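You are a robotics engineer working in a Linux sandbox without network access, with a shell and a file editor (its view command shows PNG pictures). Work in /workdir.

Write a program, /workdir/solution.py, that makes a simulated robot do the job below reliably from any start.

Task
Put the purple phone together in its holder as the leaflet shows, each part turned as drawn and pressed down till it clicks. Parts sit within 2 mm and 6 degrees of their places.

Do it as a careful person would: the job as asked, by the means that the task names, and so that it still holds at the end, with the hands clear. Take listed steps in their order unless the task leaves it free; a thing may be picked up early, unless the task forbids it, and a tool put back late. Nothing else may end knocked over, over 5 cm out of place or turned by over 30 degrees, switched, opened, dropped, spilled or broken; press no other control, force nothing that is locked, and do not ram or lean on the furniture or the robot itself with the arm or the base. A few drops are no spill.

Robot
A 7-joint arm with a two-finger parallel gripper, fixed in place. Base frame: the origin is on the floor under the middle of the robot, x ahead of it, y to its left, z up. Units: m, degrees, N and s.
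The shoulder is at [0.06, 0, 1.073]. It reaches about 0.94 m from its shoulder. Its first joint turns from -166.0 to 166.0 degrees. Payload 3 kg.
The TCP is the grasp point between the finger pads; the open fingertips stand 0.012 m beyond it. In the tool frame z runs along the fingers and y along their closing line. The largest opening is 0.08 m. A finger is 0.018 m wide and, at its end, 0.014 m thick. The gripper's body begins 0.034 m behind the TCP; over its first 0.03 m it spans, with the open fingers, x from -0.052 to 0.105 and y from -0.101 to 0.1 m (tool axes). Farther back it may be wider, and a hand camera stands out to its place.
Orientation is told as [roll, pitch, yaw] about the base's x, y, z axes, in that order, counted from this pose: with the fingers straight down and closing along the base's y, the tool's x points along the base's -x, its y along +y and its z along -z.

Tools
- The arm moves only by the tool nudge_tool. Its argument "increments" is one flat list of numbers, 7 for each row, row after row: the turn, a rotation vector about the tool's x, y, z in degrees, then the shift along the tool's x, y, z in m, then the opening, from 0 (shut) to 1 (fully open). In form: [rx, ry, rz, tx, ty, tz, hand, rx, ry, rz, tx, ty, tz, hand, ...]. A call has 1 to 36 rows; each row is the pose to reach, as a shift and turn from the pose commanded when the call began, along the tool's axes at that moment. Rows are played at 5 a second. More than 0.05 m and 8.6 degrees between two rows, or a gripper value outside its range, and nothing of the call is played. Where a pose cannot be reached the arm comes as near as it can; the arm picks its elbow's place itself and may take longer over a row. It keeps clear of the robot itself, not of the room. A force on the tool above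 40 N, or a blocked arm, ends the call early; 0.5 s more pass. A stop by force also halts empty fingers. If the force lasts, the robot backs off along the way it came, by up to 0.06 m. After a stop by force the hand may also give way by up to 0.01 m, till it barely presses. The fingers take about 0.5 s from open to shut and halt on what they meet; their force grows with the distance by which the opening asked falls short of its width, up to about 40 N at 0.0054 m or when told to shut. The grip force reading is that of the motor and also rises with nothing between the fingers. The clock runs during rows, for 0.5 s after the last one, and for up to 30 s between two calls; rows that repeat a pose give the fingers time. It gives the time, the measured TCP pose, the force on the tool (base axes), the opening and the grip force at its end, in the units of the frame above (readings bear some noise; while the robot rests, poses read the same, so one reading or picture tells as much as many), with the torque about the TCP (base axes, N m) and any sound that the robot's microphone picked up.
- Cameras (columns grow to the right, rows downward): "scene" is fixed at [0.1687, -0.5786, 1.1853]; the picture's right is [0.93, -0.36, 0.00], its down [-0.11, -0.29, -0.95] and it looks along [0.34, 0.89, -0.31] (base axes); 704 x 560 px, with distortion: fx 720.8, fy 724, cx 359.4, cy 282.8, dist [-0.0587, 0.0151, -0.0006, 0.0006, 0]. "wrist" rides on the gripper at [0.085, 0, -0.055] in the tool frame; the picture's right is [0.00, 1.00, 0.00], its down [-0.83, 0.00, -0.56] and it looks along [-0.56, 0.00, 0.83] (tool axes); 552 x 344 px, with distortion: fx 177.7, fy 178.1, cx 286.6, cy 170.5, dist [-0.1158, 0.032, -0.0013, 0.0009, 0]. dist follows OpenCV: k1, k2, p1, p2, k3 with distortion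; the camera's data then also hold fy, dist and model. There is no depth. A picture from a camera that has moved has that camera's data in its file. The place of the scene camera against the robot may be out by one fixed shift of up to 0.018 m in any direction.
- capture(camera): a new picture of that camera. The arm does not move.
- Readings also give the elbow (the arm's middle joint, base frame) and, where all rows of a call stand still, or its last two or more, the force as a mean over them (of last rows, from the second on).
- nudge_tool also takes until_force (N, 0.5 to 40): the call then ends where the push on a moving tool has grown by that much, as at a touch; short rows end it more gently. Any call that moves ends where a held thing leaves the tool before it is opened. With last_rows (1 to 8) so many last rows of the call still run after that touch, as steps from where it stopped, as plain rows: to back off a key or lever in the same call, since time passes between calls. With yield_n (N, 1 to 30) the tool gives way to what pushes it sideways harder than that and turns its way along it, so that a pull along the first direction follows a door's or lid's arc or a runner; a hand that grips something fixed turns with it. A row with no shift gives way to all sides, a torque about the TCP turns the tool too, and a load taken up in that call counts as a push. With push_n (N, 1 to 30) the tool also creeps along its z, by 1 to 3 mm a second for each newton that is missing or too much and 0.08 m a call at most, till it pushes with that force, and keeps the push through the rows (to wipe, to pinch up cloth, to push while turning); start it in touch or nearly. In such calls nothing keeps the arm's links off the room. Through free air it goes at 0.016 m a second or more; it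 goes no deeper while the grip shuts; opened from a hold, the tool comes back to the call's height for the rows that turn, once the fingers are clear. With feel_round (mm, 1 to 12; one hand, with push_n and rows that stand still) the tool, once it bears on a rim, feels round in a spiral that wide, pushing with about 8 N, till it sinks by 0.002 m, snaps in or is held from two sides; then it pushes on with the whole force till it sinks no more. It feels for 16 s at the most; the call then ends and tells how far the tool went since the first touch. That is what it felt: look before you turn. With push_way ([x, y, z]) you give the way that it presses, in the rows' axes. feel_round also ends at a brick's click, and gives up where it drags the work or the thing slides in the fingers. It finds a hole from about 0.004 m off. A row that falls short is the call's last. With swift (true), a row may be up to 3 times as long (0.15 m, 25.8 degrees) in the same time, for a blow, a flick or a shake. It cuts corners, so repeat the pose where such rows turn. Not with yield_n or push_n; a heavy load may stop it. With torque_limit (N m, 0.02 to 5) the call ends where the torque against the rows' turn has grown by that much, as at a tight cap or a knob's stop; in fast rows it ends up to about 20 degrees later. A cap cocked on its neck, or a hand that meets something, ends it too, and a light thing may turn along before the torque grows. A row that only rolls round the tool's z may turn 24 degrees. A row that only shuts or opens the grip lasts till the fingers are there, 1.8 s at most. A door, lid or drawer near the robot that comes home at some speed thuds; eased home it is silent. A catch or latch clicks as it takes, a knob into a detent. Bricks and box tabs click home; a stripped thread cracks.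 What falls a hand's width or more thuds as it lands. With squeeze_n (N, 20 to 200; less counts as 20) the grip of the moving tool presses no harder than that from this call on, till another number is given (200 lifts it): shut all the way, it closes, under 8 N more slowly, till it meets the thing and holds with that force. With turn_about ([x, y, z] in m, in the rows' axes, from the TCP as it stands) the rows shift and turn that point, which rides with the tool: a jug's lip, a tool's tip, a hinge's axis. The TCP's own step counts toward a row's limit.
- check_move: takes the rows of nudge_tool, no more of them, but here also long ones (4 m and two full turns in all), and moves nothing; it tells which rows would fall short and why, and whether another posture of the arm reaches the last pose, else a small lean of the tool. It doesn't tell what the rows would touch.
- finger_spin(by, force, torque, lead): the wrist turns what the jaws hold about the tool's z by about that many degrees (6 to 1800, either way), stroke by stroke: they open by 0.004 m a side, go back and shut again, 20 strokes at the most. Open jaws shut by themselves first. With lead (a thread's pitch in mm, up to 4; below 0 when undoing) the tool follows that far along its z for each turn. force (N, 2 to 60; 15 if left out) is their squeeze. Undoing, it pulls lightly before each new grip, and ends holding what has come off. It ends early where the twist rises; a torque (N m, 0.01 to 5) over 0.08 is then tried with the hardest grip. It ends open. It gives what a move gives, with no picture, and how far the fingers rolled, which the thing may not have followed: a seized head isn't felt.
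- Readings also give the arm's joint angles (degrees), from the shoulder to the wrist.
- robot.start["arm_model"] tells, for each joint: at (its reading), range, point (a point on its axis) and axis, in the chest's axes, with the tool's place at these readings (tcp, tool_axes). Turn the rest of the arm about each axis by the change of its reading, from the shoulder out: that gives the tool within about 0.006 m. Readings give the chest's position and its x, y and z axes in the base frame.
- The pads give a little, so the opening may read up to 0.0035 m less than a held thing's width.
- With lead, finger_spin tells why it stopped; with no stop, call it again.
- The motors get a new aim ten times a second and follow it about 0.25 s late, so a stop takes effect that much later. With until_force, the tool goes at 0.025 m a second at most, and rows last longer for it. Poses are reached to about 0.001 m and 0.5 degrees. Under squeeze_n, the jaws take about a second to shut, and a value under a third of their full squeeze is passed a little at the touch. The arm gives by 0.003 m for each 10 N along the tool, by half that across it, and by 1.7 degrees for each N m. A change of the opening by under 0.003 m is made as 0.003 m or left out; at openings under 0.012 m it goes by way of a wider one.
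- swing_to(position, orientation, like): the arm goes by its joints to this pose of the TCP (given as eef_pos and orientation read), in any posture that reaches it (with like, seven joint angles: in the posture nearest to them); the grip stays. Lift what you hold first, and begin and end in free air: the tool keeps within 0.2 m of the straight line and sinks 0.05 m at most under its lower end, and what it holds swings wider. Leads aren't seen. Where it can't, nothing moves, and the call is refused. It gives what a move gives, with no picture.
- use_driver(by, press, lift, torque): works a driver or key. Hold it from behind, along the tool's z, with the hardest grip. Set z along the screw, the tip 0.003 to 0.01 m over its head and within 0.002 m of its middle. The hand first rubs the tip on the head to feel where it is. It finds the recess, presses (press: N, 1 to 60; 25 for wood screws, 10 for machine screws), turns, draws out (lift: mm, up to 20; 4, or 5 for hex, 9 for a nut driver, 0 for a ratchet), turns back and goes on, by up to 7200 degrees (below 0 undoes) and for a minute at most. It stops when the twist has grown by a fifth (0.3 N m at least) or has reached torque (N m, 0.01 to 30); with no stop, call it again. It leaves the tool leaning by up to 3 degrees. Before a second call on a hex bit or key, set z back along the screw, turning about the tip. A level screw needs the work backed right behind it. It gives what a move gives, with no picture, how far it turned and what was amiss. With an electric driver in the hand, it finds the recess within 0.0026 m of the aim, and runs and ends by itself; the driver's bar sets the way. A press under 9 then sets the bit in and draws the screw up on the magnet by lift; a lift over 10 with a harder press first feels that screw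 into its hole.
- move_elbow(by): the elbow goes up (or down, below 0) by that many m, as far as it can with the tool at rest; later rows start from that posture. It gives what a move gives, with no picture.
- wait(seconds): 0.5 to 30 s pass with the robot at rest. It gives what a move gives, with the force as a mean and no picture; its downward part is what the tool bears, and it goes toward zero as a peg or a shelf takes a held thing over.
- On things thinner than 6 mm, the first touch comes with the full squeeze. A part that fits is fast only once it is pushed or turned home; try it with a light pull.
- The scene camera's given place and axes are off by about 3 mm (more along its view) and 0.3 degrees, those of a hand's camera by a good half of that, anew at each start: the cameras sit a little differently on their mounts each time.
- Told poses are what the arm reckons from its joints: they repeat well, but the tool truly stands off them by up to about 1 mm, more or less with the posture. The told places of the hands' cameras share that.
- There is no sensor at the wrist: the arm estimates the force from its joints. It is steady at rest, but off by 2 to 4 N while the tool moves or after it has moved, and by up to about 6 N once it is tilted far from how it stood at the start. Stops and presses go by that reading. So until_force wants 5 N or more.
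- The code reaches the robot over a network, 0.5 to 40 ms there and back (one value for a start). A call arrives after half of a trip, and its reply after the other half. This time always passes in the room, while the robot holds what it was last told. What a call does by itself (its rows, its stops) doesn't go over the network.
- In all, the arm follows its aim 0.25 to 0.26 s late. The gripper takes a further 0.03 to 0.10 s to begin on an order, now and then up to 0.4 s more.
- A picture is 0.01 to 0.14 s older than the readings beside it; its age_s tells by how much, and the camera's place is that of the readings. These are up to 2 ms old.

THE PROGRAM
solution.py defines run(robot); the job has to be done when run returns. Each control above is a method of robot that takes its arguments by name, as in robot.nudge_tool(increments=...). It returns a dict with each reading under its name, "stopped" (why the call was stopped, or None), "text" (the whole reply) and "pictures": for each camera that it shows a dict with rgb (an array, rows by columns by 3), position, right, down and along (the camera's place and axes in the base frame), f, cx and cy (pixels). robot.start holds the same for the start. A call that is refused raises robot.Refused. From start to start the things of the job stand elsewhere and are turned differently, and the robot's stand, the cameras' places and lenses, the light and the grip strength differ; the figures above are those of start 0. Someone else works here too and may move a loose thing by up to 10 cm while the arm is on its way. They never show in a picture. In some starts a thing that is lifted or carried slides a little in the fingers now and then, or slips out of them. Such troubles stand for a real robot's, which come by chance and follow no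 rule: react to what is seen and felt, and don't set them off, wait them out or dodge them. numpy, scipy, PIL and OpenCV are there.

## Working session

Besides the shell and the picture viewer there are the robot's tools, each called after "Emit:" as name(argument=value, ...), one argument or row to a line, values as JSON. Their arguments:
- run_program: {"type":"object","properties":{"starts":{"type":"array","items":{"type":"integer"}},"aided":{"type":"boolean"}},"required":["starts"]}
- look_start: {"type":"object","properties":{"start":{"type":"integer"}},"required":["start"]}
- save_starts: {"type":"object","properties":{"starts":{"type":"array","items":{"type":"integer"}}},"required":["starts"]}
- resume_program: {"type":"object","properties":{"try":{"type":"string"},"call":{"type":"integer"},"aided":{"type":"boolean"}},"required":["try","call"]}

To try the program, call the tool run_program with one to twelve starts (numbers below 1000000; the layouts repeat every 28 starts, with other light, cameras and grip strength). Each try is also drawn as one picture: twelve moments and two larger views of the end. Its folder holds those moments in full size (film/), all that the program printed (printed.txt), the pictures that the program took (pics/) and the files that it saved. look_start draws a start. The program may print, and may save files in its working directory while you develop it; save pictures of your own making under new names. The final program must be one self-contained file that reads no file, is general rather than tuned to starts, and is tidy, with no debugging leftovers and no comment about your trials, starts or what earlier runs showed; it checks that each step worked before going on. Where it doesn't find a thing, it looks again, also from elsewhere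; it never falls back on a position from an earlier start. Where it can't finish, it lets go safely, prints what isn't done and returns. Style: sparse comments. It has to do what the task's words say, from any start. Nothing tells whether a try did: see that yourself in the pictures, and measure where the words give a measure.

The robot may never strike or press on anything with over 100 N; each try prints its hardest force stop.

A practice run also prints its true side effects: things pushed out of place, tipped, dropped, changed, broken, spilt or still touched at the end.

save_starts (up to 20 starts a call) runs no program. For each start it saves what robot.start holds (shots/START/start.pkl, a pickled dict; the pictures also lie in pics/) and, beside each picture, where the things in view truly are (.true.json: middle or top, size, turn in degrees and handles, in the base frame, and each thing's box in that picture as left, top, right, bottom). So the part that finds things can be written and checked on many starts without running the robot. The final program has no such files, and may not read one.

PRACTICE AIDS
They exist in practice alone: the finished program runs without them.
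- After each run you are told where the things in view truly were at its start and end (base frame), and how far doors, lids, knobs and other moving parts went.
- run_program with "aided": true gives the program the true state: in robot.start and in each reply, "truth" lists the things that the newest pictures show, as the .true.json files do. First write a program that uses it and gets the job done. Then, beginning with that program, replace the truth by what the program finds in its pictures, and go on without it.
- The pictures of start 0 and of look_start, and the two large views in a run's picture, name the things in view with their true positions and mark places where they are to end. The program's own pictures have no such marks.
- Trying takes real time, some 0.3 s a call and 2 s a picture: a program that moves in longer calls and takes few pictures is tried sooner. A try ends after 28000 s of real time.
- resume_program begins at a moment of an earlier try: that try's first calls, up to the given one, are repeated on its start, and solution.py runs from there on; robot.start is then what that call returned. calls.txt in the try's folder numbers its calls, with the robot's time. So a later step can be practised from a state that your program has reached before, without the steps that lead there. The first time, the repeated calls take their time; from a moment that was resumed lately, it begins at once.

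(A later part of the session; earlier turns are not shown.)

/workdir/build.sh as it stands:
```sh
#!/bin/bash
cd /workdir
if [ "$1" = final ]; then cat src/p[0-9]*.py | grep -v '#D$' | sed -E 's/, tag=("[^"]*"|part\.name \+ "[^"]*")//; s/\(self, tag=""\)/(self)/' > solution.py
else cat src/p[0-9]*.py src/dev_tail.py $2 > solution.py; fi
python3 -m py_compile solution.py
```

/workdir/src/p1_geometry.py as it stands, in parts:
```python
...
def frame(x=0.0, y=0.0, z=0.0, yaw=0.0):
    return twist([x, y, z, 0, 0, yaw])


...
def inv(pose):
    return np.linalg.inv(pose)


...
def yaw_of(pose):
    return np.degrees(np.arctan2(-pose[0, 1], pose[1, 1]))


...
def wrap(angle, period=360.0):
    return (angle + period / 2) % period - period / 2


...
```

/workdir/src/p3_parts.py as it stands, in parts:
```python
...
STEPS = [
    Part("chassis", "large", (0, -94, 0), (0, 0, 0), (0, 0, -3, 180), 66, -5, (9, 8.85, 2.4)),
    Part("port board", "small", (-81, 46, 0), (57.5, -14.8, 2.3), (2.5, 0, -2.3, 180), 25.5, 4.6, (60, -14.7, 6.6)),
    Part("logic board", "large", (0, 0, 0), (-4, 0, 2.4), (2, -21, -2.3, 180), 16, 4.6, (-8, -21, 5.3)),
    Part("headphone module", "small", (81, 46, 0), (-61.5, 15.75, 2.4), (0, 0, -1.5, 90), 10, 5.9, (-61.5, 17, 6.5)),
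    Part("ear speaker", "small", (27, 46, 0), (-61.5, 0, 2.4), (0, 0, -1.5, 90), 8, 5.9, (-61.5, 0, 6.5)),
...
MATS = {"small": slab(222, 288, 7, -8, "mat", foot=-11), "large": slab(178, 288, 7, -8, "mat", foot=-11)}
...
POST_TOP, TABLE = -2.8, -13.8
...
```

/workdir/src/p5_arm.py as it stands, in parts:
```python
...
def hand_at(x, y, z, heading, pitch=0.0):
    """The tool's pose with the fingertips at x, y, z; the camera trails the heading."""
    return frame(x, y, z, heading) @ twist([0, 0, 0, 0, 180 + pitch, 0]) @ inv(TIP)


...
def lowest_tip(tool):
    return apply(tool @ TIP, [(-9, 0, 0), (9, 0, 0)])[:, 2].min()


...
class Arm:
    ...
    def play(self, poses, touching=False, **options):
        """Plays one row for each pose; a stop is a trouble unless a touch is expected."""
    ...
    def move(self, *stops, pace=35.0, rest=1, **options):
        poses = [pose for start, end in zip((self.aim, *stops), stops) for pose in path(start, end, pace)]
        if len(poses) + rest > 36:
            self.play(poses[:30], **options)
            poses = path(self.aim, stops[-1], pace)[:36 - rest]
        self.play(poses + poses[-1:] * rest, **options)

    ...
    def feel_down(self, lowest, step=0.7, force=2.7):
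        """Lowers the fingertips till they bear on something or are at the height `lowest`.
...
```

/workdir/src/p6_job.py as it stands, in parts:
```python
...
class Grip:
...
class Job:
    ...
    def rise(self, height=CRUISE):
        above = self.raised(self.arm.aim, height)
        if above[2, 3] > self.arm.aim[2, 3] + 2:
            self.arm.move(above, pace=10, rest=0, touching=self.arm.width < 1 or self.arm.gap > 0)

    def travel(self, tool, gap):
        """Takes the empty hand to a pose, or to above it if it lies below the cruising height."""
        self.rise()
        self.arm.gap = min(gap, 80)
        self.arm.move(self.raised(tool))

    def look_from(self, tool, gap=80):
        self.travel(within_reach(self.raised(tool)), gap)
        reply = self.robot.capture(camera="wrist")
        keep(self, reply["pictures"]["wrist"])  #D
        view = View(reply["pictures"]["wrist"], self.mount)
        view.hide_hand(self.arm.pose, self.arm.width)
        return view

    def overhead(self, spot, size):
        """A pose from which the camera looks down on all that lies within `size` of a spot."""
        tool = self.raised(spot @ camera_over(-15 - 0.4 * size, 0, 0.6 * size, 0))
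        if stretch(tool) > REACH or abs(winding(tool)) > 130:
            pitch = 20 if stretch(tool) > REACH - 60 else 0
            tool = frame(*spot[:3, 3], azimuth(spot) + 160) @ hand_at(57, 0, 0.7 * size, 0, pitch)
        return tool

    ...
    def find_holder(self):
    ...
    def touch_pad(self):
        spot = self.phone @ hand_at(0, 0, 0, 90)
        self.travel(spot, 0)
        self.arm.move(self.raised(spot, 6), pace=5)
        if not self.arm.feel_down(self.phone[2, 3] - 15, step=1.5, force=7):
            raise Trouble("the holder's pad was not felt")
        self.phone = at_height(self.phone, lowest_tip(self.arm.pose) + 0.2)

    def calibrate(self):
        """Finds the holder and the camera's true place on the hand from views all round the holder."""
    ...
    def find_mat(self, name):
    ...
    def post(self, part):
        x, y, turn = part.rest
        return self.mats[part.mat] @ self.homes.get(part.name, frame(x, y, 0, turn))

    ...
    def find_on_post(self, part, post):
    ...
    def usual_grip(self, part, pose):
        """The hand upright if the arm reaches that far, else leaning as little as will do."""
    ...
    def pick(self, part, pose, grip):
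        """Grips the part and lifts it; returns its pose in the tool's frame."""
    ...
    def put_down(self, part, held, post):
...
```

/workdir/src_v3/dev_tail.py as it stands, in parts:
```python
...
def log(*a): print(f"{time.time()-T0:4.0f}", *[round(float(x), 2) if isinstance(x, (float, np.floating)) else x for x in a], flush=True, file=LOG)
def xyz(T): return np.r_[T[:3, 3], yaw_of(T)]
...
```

```bash
cd /workdir && python3 summ.py 045; python3 summ.py 045_start6 "memory" 9000 | grep -v "locate\|close\|search" | head -40 | cut -c1-170; python3 summ.py 045_start1 "link" 9000 | grep -v "locate\|close" | head -14 | cut -c1-170
```

```text
== runs/045_start1
square s inj@173 -99 -10 y4 t0 f+ g2.1 back(0 0 0 y1 t0) CLICK
memory c inj@210 -45 -11 y3 t0 f+ slid@35 1 -0 y-3 t0 f+ slid@19 1 -0 y-1 t0 f+ slid@7 1 -0 y1 t0 f+ slid@5 -4 -0 y2 t0 f+ slid@2 -0 -0 y0 t0 f+ slid@1 0 0 y1 t24 f+ g2.5 back(-0 0 -0 y-0 t0) inj@220 -45 -11 y4 t0 GIVEUP
micro si inj@186 -46 -11 y4 t0 f+ slid@20 1 -0 y-5 t0 f+ slid@6 6 -0 y-2 t0 f+ slid@3 1 -0 y-1 t0 f+ slid@3 0 -0 y-1 t0 f+ slid@-0 -4 -0 y-1 t0 f+ g3.1 back(-0 0 -1 y0 t0) inj@209 -45 -10 y6 t5 f+ slid@34 0 -0 y179 t180 GIVEUP
link boa notheld@187 -113 -6 y-52 t90 f-! g4.1 notheld@187 -113 -5 y-60 t90 f-! g4.1U notheld@187 -113 -6 y-60 t90 f+! g6.8 notheld@188 -115 -5 y-66 t90 f-! g6.0 notheld@189 -115 -4 y-62 t90 f-! g4.0 notheld@188 -115 -5 y-62 t87 f+ g2.3 ba
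charging inj@ f? g9.9 notheld@ f? g10. back() CLICK
== runs/045_start6
square s inj@20 -78 -13 y1 t0 f+ g2.1 back(-0 1 0 y-0 t0) CLICK
memory c inj@271 -74 -11 y1 t0 f+ slid@-67 0 -0 y2 t0 f+ slid@-57 1 -0 y4 t0 f+ slid@-47 0 -0 y0 t0 f+ slid@-38 2 -0 y-12 t0 f+ slid@-18 1 -0 y-7 t0 f+ slid@-12 1 -0 y-4 t0 f+ slid@-6 1 -0 y-1 t0 f+ slid@-3 0 -1 y1 t0 GIVEUP
micro si inj@201 -76 -11 y1 t0 f+ slid@21 0 -0 y180 t180 f+! slid@14 -0 -0 y-178 t180 F+ slid@9 -0 -0 y-179 t180 F+ slid@4 5 -0 y-178 t180 f+! slid@4 -4 -1 y-178 t180 F+ g2.4 notheld@160 -89 -11 y59 t0 f+ slid@1 -4 -0 y-12 t0 f+ slid@-2 -2
link boa inj@137 -115 -13 y1 t0 f+ g2.3 back(-1 0 0 y0 t0) CLICK
charging inj@ f? noroom f? slid@ f? noroom f? slid@ f? slid@ f? slid@ f? slid@ f? slid@ GIVEUP
== runs/045_start6
refine [ 0.43  1.04 -0.85  0.07] 0.84 T<0.1 -0.2 0.2 y-0 t0>
gripped 11 9.7 11.3 T<0.1 -0.2 0.3 y1 t7>
>> INJECTED: the held thing left the tool None [] [0.3, -1.4, -0.3] [36.2, 28.8, 18.2, 131.3, -22.6, 22.7, -62.2]
TROUBLE INJECTED: the held thing left the tool T<271.2 -74.4 -11.5 y1 t0>
changes [(276.0, -80.0, 165), (264.0, -76.0, 126), (193.0, -76.0, 18), (334.0, -99.0, 55), (245.0, -117.0, 13)] T<271.2 -74.4 -11.5 y1 t0>
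fitted False [271.72 -74.09 -10.8    0.66] 0.0 1.14 T<-0.5 -0.3 -0.7 y1 t0>
slid [92.   -0.25  0.   -0.15] to [363.72 -73.27 -10.8    0.51] T<-67.8 0.3 -0.7 y2 t0>
changes [(300.0, -79.0, 169), (289.0, -99.0, 172), (288.0, -76.0, 123), (278.0, -99.0, 125), (342.0, -45.0, 56)] T<295.9 -73.6 -11.5 y2 t0>
fitted False [296.34 -73.26 -10.8    2.03] 0.0 1.13 T<-0.4 -0.3 -0.7 y0 t0>
>> stopped in row 9: the force on the tool passed its limit at  None [] [-1.3, -0.4, 0.9] [11.6, 34.1, 25.2, 130.7, -38.9, 22.3, -66.2]
slid [71.99 -1.15  0.   -0.92] to [368.32 -71.87 -10.8    1.11] T<-57.5 1.6 -0.7 y4 t0>
changes [(313.0, -77.0, 154), (290.0, -99.0, 171), (278.0, -99.0, 121), (298.0, -71.0, 85), (335.0, -99.0, 52)] T<310.8 -71.4 -11.5 y5 t0>
fitted False [311.21 -71.58 -10.8    4.3 ] 0.0 1.14 T<-0.4 0.2 -0.7 y1 t0>
>> stopped in row 14: the force on the tool passed its limit at None [] [-0.8, -1.5, 1.2] [18.1, 32.3, 16.6, 130.7, -26.7, 20.2, 11.7]
slid [57.91 -3.23  0.   -3.19] to [369.19 -70.47 -10.8    1.1 ] T<-47.8 0.7 -0.7 y0 t0>
changes [(324.0, -76.0, 157), (291.0, -99.0, 185), (279.0, -99.0, 130), (342.0, -44.0, 59), (367.0, -172.0, 133)] T<321.4 -70.7 -11.5 y1 t0>
fitted False [321.72 -70.55 -10.8    0.67] 0.0 1.12 T<-0.4 -0.1 -0.7 y0 t0>
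slid [48.    0.39  0.    0.46] to [369.72 -69.6  -10.8    1.13] T<-38.4 2.5 -0.7 y-12 t0>
changes [(333.0, -74.0, 156), (291.0, -98.0, 196), (342.0, -45.0, 65), (279.0, -100.0, 143), (331.0, -47.0, 58)] T<331.3 -67.8 -11.5 y-11 t0>
fitted False [331.59 -67.77 -10.8  -11.6 ] 0.0 1.06 T<-0.3 -0.1 -0.7 y1 t0>
slid [37.05  8.42  0.   12.81] to [369.58 -66.97 -10.8    1.21] T<-18.5 1.0 -0.7 y-7 t0>
changes [(352.0, -73.0, 157), (291.0, -99.0, 204), (342.0, -44.0, 69), (278.0, -99.0, 152), (331.0, -46.0, 62)] T<351.1 -66.4 -11.5 y-6 t0>
fitted False [351.04 -66.34 -10.8   -6.57] 0.0 1.02 T<0.0 -0.0 -0.7 y1 t0>
slid [19.82  2.7   0.    7.77] to [371.03 -65.92 -10.8    1.21] T<-12.9 1.3 -0.7 y-4 t0>
changes [(356.0, -70.0, 142), (290.0, -98.0, 194), (366.0, -58.0, 76), (343.0, -44.0, 65), (358.0, -113.0, 72)] T<358.1 -64.9 -11.5 y-3 t0>
fitted False [358.57 -65.3  -10.8   -3.  ] 0.0 1.01 T<-0.5 0.4 -0.7 y0 t0>
slid [11.97  0.88  0.    4.21] to [370.57 -65.05 -10.8    1.21] T<-6.1 1.0 -0.7 y-1 t0>
changes [(359.0, -70.0, 100), (367.0, -70.0, 92), (366.0, -105.0, 108), (291.0, -98.0, 199), (365.0, -54.0, 78)] T<364.5 -64.2 -11.5 y0 t0>
fitted False [365.25 -64.5  -10.2   -0.21] 0.0 0.98 T<-0.8 0.3 -1.3 y0 t0>
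slid [6.   0.15 0.   0.88] to [371.24 -64.37 -10.2    0.67] T<-3.2 0.9 -1.3 y1 t0>
GIVEUP INJECTED: the held thing left the tool
== runs/045_start1
search [ 0.5 -0.5  0.  -0. ] 0.97
refine [ 0.36 -0.72  0.21  0.2 ] 0.88 T<0.5 0.4 0.3 y-1 t0>
gripped 15 10.6 15.2 T<-2.6 12.7 -4.0 y-57 t90>
TROUBLE the link board is not held by its sides T<187.8 -113.3 -6.3 y-52 t90>
changes [(183.0, -110.0, 81), (192.0, -124.0, 36), (195.0, -127.0, 34), (192.0, -126.0, 30), (191.0, -129.0, 18)] T<187.8 -113.3 -6.3 y-52 t90>
fitted False [ 188.37 -115.7    -7.67   30.2 ] 0.0 0.62 T<0.7 2.4 1.4 y-82 t90>
free grip [ 0.    4.29 -1.8   0.   -0.   90.  ] 15 4.1 False
felt 0.25 True
gripped 15 1.7 15.2 T<0.7 2.4 2.4 y-90 t90>
TROUBLE the link board is not held by its sides T<187.8 -113.3 -5.3 y-60 t90>
changes [(183.0, -110.0, 79), (192.0, -124.0, 37), (195.0, -127.0, 32), (192.0, -126.0, 30), (186.0, -112.0, 18)] T<187.8 -113.3 -6.3 y-60 t90>
fitted False [ 188.29 -116.05   -7.1    25.39] 0.0 0.63 T<0.7 2.7 0.8 y-85 t90>
free grip [-0.  -3.  -1.8  0.  -0.  90. ] 15 4.1 False U
```

```bash
cd /workdir; cat > x21.py <<'E'

def now(self,part):
    t=[t for t in TRUTH["now"] if t["name"].endswith(part.name)][0]
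    return frame(*np.array(t["centre"])*1000,t["yaw"]),t["tilt"]
def exp(self):
    arm=self.arm; P={p.name:p for p in STEPS}
    self.find_holder(); self.touch_pad(); self.calibrate()
    for name in MATS: self.find_mat(name)
    M=self.mats["small"]
    for n,spot in (("micro sim",M@frame(0,-30,-8)),("memory card",self.phone@frame(0,-100,TABLE))):
        part=P[n]; pose=self.find_on_post(part,self.post(part)); held=self.pick(part,pose,Grip(self.usual_grip(part,pose),part.width))
        self.put_down(part,held,spot@frame(z=3,yaw=15)); self.look_from(self.overhead(spot@frame(yaw=180),20),0)
        k=0
        for rep in range(3):
          for mode,pre,pace in (("top",0.6,3),("top",1.2,6),("edge",0.4,3),("edge",1.0,6),("edge",0.4,8),("edgepush",1.5,5)):
            p,tilt=now(self,part); rel=inv(spot)@p; sgn=-1 if rel[0,3]>0 else 1
            start=spot@frame(rel[0,3]-(0 if mode=="top" else sgn*22),rel[1,3],0.7 if mode=="top" else 0)@hand_at(0,0,0,180)
            self.travel(start,0); arm.move(frame(z=3)@start,pace=5); arm.feel_down(lowest_tip(start)-3,step=.5); z=lowest_tip(arm.pose)
            a=frame(z=z-pre*(mode!="edgepush")-lowest_tip(start))@start; d=40+(0 if mode=="top" else 5.5); b=spot@frame(sgn*d)@inv(spot)@a
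            arm.play([a]*2,touching=True); f0=arm.push
            arm.move(b,pace=pace,touching=True,**(dict(push_n=pre) if mode=="edgepush" else {})); st=bool(arm.stopped); f1=arm.push; dz=lowest_tip(arm.pose)-z
            self.rise(); self.look_from(self.overhead(spot@frame(yaw=180),20),0); q,t2=now(self,part); m=inv(spot)@q
            log("TRIAL",n[:3],mode,pre,pace,"moved %.0f %.0f yaw %.0f>%.0f t%d"%(sgn*(m[0,3]-rel[0,3]),m[1,3]-rel[1,3],wrap(yaw_of(rel),90),wrap(yaw_of(m),90),t2),"F %.0f %.0f dz %.1f"%(f0,f1,dz),"STOP"*st)
    self.find_mat("small"); log("TRIAL mat",xyz(inv(M)@self.mats["small"]))
Job.run=exp
E
./build.sh dev x21.py
```

```text
(no output)
```

Emit:
run_program(
  starts=[1,6],
  aided=true,
)

```text
start 1: the program crashed; ended at 90 s after 54 calls; force stops 0; side effects: none; picture: runs/046_start1/film.png
truly, at the start (base frame, m): phone chassis middle [0.473, 0.525, 0.755], turned -95.0 degrees; logic board middle [0.567, 0.516, 0.753], turned -95.0 degrees; port board middle [0.652, 0.129, 0.753], turned -86.0 degrees; selfie camera middle [0.656, 0.076, 0.753], turned -86.0 degrees; ear speaker middle [0.66, 0.022, 0.753], turned -86.0 degrees; headphone module middle [0.665, -0.032, 0.753], turned -86.0 degrees; speaker block middle [0.602, 0.126, 0.754], turned -86.0 degrees; coin motor middle [0.606, 0.072, 0.753], turned -86.0 degrees; wide camera middle [0.611, 0.018, 0.753], turned -86.0 degrees; zoom camera middle [0.615, -0.036, 0.753], turned -86.0 degrees; square shield middle [0.55, 0.121, 0.752], turned -86.0 degrees; long shield middle [0.555, 0.068, 0.752], turned -86.0 degrees; micro sim middle [0.559, 0.014, 0.751], turned -86.0 degrees; memory card middle [0.563, -0.04, 0.751], turned -86.0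 degrees; link board middle [0.499, 0.117, 0.752], turned -86.0 degrees; pouch battery middle [0.716, 0.107, 0.753], turned -86.0 degrees
truly, at the end (base frame, m): phone chassis middle [0.473, 0.525, 0.755], turned -95.0 degrees; logic board middle [0.567, 0.516, 0.753], turned -95.0 degrees; port board middle [0.652, 0.129, 0.753], turned -86.0 degrees; selfie camera middle [0.656, 0.076, 0.753], turned -86.0 degrees; ear speaker middle [0.66, 0.022, 0.753], turned -86.0 degrees; speaker block middle [0.602, 0.126, 0.754], turned -86.0 degrees; coin motor middle [0.606, 0.072, 0.753], turned -86.0 degrees; wide camera middle [0.611, 0.018, 0.753], turned -86.0 degrees; square shield middle [0.55, 0.121, 0.752], turned -86.0 degrees; long shield middle [0.555, 0.068, 0.752], turned -86.0 degrees; micro sim middle [0.583, 0.043, 0.743], turned -71.0 degrees; link board middle [0.499, 0.117, 0.752], turned -86.0 degrees; pouch battery middle [0.716, 0.107, 0.753], turned -86.0 degrees; charging coil middle [0.724, 0.0, 0.752], turned -86.0 degrees; antenna cover middle [0.503, 0.064, 0.754], turned 4.0 degrees; back shell middle [0.663, 0.507, 0.754], turned -95.0 degrees
CRASH

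start 6: the program crashed; ended at 146 s after 88 calls; force stops 0; side effects: none; picture: runs/046_start6/film.png
truly, at the start (base frame, m): phone chassis middle [0.02, 0.676, 0.755], turned -45.0 degrees; logic board middle [0.087, 0.742, 0.753], turned -45.0 degrees; port board middle [0.379, 0.507, 0.753], turned -45.0 degrees; selfie camera middle [0.417, 0.469, 0.753], turned -45.0 degrees; ear speaker middle [0.455, 0.431, 0.753], turned -45.0 degrees; headphone module middle [0.494, 0.393, 0.753], turned -45.0 degrees; speaker block middle [0.344, 0.471, 0.754], turned -45.0 degrees; coin motor middle [0.382, 0.433, 0.753], turned -45.0 degrees; wide camera middle [0.42, 0.395, 0.753], turned -45.0 degrees; zoom camera middle [0.459, 0.357, 0.753], turned -45.0 degrees; square shield middle [0.307, 0.434, 0.752], turned -45.0 degrees; long shield middle [0.345, 0.396, 0.752], turned -45.0 degrees; micro sim middle [0.384, 0.358, 0.751], turned -45.0 degrees; memory card middle [0.422, 0.32, 0.751], turned -45.0 degrees; link board middle [0.27, 0.397, 0.752], turned -45.0 degrees; pouch battery middle [0.442, 0.532, 0.753], turned -45.0 degrees
truly, at the end (base frame, m): phone chassis middle [0.02, 0.676, 0.755], turned -45.0 degrees; logic board middle [0.087, 0.742, 0.753], turned -45.0 degrees; port board middle [0.379, 0.507, 0.753], turned -45.0 degrees; selfie camera middle [0.417, 0.469, 0.753], turned -45.0 degrees; ear speaker middle [0.455, 0.431, 0.753], turned -45.0 degrees; headphone module middle [0.494, 0.393, 0.753], turned -45.0 degrees; speaker block middle [0.344, 0.471, 0.754], turned -45.0 degrees; coin motor middle [0.382, 0.433, 0.753], turned -45.0 degrees; wide camera middle [0.42, 0.395, 0.753], turned -45.0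 degrees; zoom camera middle [0.459, 0.357, 0.753], turned -45.0 degrees; square shield middle [0.307, 0.434, 0.752], turned -45.0 degrees; long shield middle [0.345, 0.396, 0.752], turned -45.0 degrees; micro sim middle [0.382, 0.395, 0.743], turned -30.0 degrees; memory card middle [0.422, 0.32, 0.751], turned -45.0 degrees; link board middle [0.27, 0.397, 0.752], turned -45.0 degrees; pouch battery middle [0.442, 0.532, 0.753], turned -45.0 degrees
CRASH
```

```bash
cd /workdir && tail -n 5 runs/046_start*/log.txt | cut -c1-160; cat tmp/b1
```

```text
==> runs/046_start1/log.txt <==
  File "solution.py", line 1227, in keep
    tag = job.left[0].name + " " + sys._getframe(2).f_code.co_qualname.split(".")[1] if job.left else "end"
                                   ~~~~~~~~~~~~~~~~~~~~~~~~~~~~~~~~~~~~~~~~~~~~~~^^^
IndexError: list index out of range


==> runs/046_start6/log.txt <==
  File "solution.py", line 1227, in keep
    tag = job.left[0].name + " " + sys._getframe(2).f_code.co_qualname.split(".")[1] if job.left else "end"
                                   ~~~~~~~~~~~~~~~~~~~~~~~~~~~~~~~~~~~~~~~~~~~~~~^^^
IndexError: list index out of range

/workdir/src/p4_vision.py:103: RuntimeWarning: divide by zero encountered in divide
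  return scores * np.minimum(area / (0.7 * counts.sum()), 1)
```

```bash
cd /workdir && sed -i 's/co_qualname.split(".")\[1\]/co_qualname.replace("Job.", "").split(".")[0]/' src/dev_tail.py && sed -i 's/np.minimum(area \/ (0.7 \* counts.sum()), 1)/np.minimum(area \/ (0.7 * counts.sum() + 1), 1)/' src/p4_vision.py && ./build.sh dev x21.py
```

```text
(no output)
```

Emit:
run_program(
  starts=[6],
  aided=true,
)

```text
start 6: the program crashed; ended at 246 s after 177 calls; force stops 3, the hardest at 44 N; side effects: ph rest small is still touched; picture: runs/047_start6/film.png
truly, at the start (base frame, m): phone chassis middle [0.02, 0.676, 0.755], turned -45.0 degrees; logic board middle [0.087, 0.742, 0.753], turned -45.0 degrees; port board middle [0.379, 0.507, 0.753], turned -45.0 degrees; selfie camera middle [0.417, 0.469, 0.753], turned -45.0 degrees; ear speaker middle [0.455, 0.431, 0.753], turned -45.0 degrees; headphone module middle [0.494, 0.393, 0.753], turned -45.0 degrees; speaker block middle [0.344, 0.471, 0.754], turned -45.0 degrees; coin motor middle [0.382, 0.433, 0.753], turned -45.0 degrees; wide camera middle [0.42, 0.395, 0.753], turned -45.0 degrees; zoom camera middle [0.459, 0.357, 0.753], turned -45.0 degrees; square shield middle [0.307, 0.434, 0.752], turned -45.0 degrees; long shield middle [0.345, 0.396, 0.752], turned -45.0 degrees; micro sim middle [0.384, 0.358, 0.751], turned -45.0 degrees; memory card middle [0.422, 0.32, 0.751], turned -45.0 degrees; link board middle [0.27, 0.397, 0.752], turned -45.0 degrees; pouch battery middle [0.442, 0.532, 0.753], turned -45.0 degrees
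truly, at the end (base frame, m): phone chassis middle [0.02, 0.676, 0.755], turned -45.0 degrees; logic board middle [0.087, 0.742, 0.753], turned -45.0 degrees; port board middle [0.361, 0.537, 0.759], turned -50.0 degrees; selfie camera middle [0.395, 0.496, 0.77], turned -50.0 degrees; ear speaker middle [0.428, 0.455, 0.781], turned -50.0 degrees; headphone module middle [0.462, 0.415, 0.792], turned -50.0 degrees; speaker block middle [0.322, 0.505, 0.76], turned -50.0 degrees; coin motor middle [0.356, 0.464, 0.77], turned -50.0 degrees; zoom camera middle [0.423, 0.383, 0.792], turned -50.0 degrees; square shield middle [0.283, 0.471, 0.758], turned -50.0 degrees; long shield middle [0.316, 0.431, 0.769], turned -50.0 degrees; memory card middle [0.384, 0.35, 0.791], turned -50.0 degrees; link board middle [0.243, 0.438, 0.758], turned -50.0 degrees; pouch battery middle [0.425, 0.556, 0.765], turned -50.0 degrees; charging coil middle [0.493, 0.474, 0.785], turned -50.0 degrees; antenna cover middle [0.276, 0.398, 0.771], turned 40.0 degrees
CRASH
```

```bash
cd /workdir && grep -h "TRIAL\|Error" runs/047*/log.txt | cut -c12- | sort -s -k1,4; cat tmp/b1
```

```text
mic edge 0.4 3 moved 9 -1 yaw 12>4 t0 F 4 3 dz 0.9 STOP
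mic edge 0.4 8 moved 27 -1 yaw 7>-7 t0 F 1 3 dz 0.6 
mic edge 1.0 6 moved 47 17 yaw 4>7 t0 F 4 1 dz 0.3 STOP
mic top 0.6 3 moved 12 1 yaw 16>12 t0 F 3 -1 dz -0.6 
mic top 1.2 6 moved 9 1 yaw 12>12 t0 F 3 1 dz -0.8 
/workdir/src/p4_vision.py:103: RuntimeWarning: divide by zero encountered in divide
  return scores * np.minimum(area / (0.7 * counts.sum()), 1)
chassis 94 96 96 99 99 100 96 94 | neg 
port boa 99 94 82 101 80 37 100 86 65(164ut) | neg 
logic bo 85 34(7ut) 79 41(13ut) 76 75 81 81 83 | neg 23 22 21
headphon 91 89 91 105 111 106 107 | neg 
ear spea 80 64 91 101 99 52 102 107 | neg 
selfie c 85 76 104 99 76 98 | neg 
coin mot 107 95 89 43 52 48 43 | neg 29 29 0
speaker  99 98 71 65 89 90 94 79(176uyt) 86 88 | neg 
square s 66 65 65 70 65 65 81 0 0 80 | neg 62 62 52 51 40
zoom cam 88 104 109 95 99 | neg 
wide cam 76 89 90 76 100 93 90 53 89 69 62 90 92 103 71(189uy) | neg 
memory c 115 | neg 
micro si 90 | neg 
long shi 79 68 69 60 66 54 95 | neg 34 31 0 0
link boa 100 111 111 98 68 93 100 | neg 65 63
pouch ba 113 104 114 99 112 | neg 27
antenna  44 37(92u!) 76 73 52(204u!) | neg 48 43
charging 104 108 98 104 113 | neg 
back she 53 66 55 76 88 0 80 87 86 65 76 | neg 
camera b 111 73 102 32(155u!) 40(159u!) 106 103 0(209u!) 21 | neg 40 35 24 21 0
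```

```bash
cd /workdir; ls; cat build.sh; wc -l src/*
```

```text
__pycache__
a.py
arm0.py
arm1.py
arm2.py
ba.pkl
ba.py
bench.py
build.sh
dev.py
ed.py
engine.py
ex1.py
ex10.py
ex2.py
ex3.py
ex4.py
ex5.py
ex6.py
ex7.py
ex8.py
ex9.py
geom.py
lib0.py
mk.py
models0.py
mos.py
ortho2.py
pics
refine.py
refine2.py
runs
seats.py
shots
show.py
solution.py
src
src_v1
src_v2
src_v3
start0
summ.py
sweep.py
t1.py
t2.py
t3.py
t4.py
tmp
tr.py
vis.py
x1.py
x10.py
x11.py
x12.py
x13.py
x14.py
x15.py
x16.py
x17.py
x18.py
x19.py
x2.py
x20.py
x21.py
x3.py
x4.py
x5.py
x6.py
x7.py
x8.py
x9.py
xh.py
#!/bin/bash
cd /workdir
if [ "$1" = final ]; then cat src/p[0-9]*.py | grep -v '#D$' | sed -E 's/, tag=("[^"]*"|part\.name \+ "[^"]*")//; s/\(self, tag=""\)/(self)/' > solution.py
else cat src/p[0-9]*.py src/dev_tail.py $2 > solution.py; fi
python3 -m py_compile solution.py
   31 src/dev_tail.py
   58 src/p1_geometry.py
   85 src/p2_shapes.py
  106 src/p3_parts.py
  265 src/p4_vision.py
  164 src/p5_arm.py
  540 src/p6_job.py
 1249 total
```

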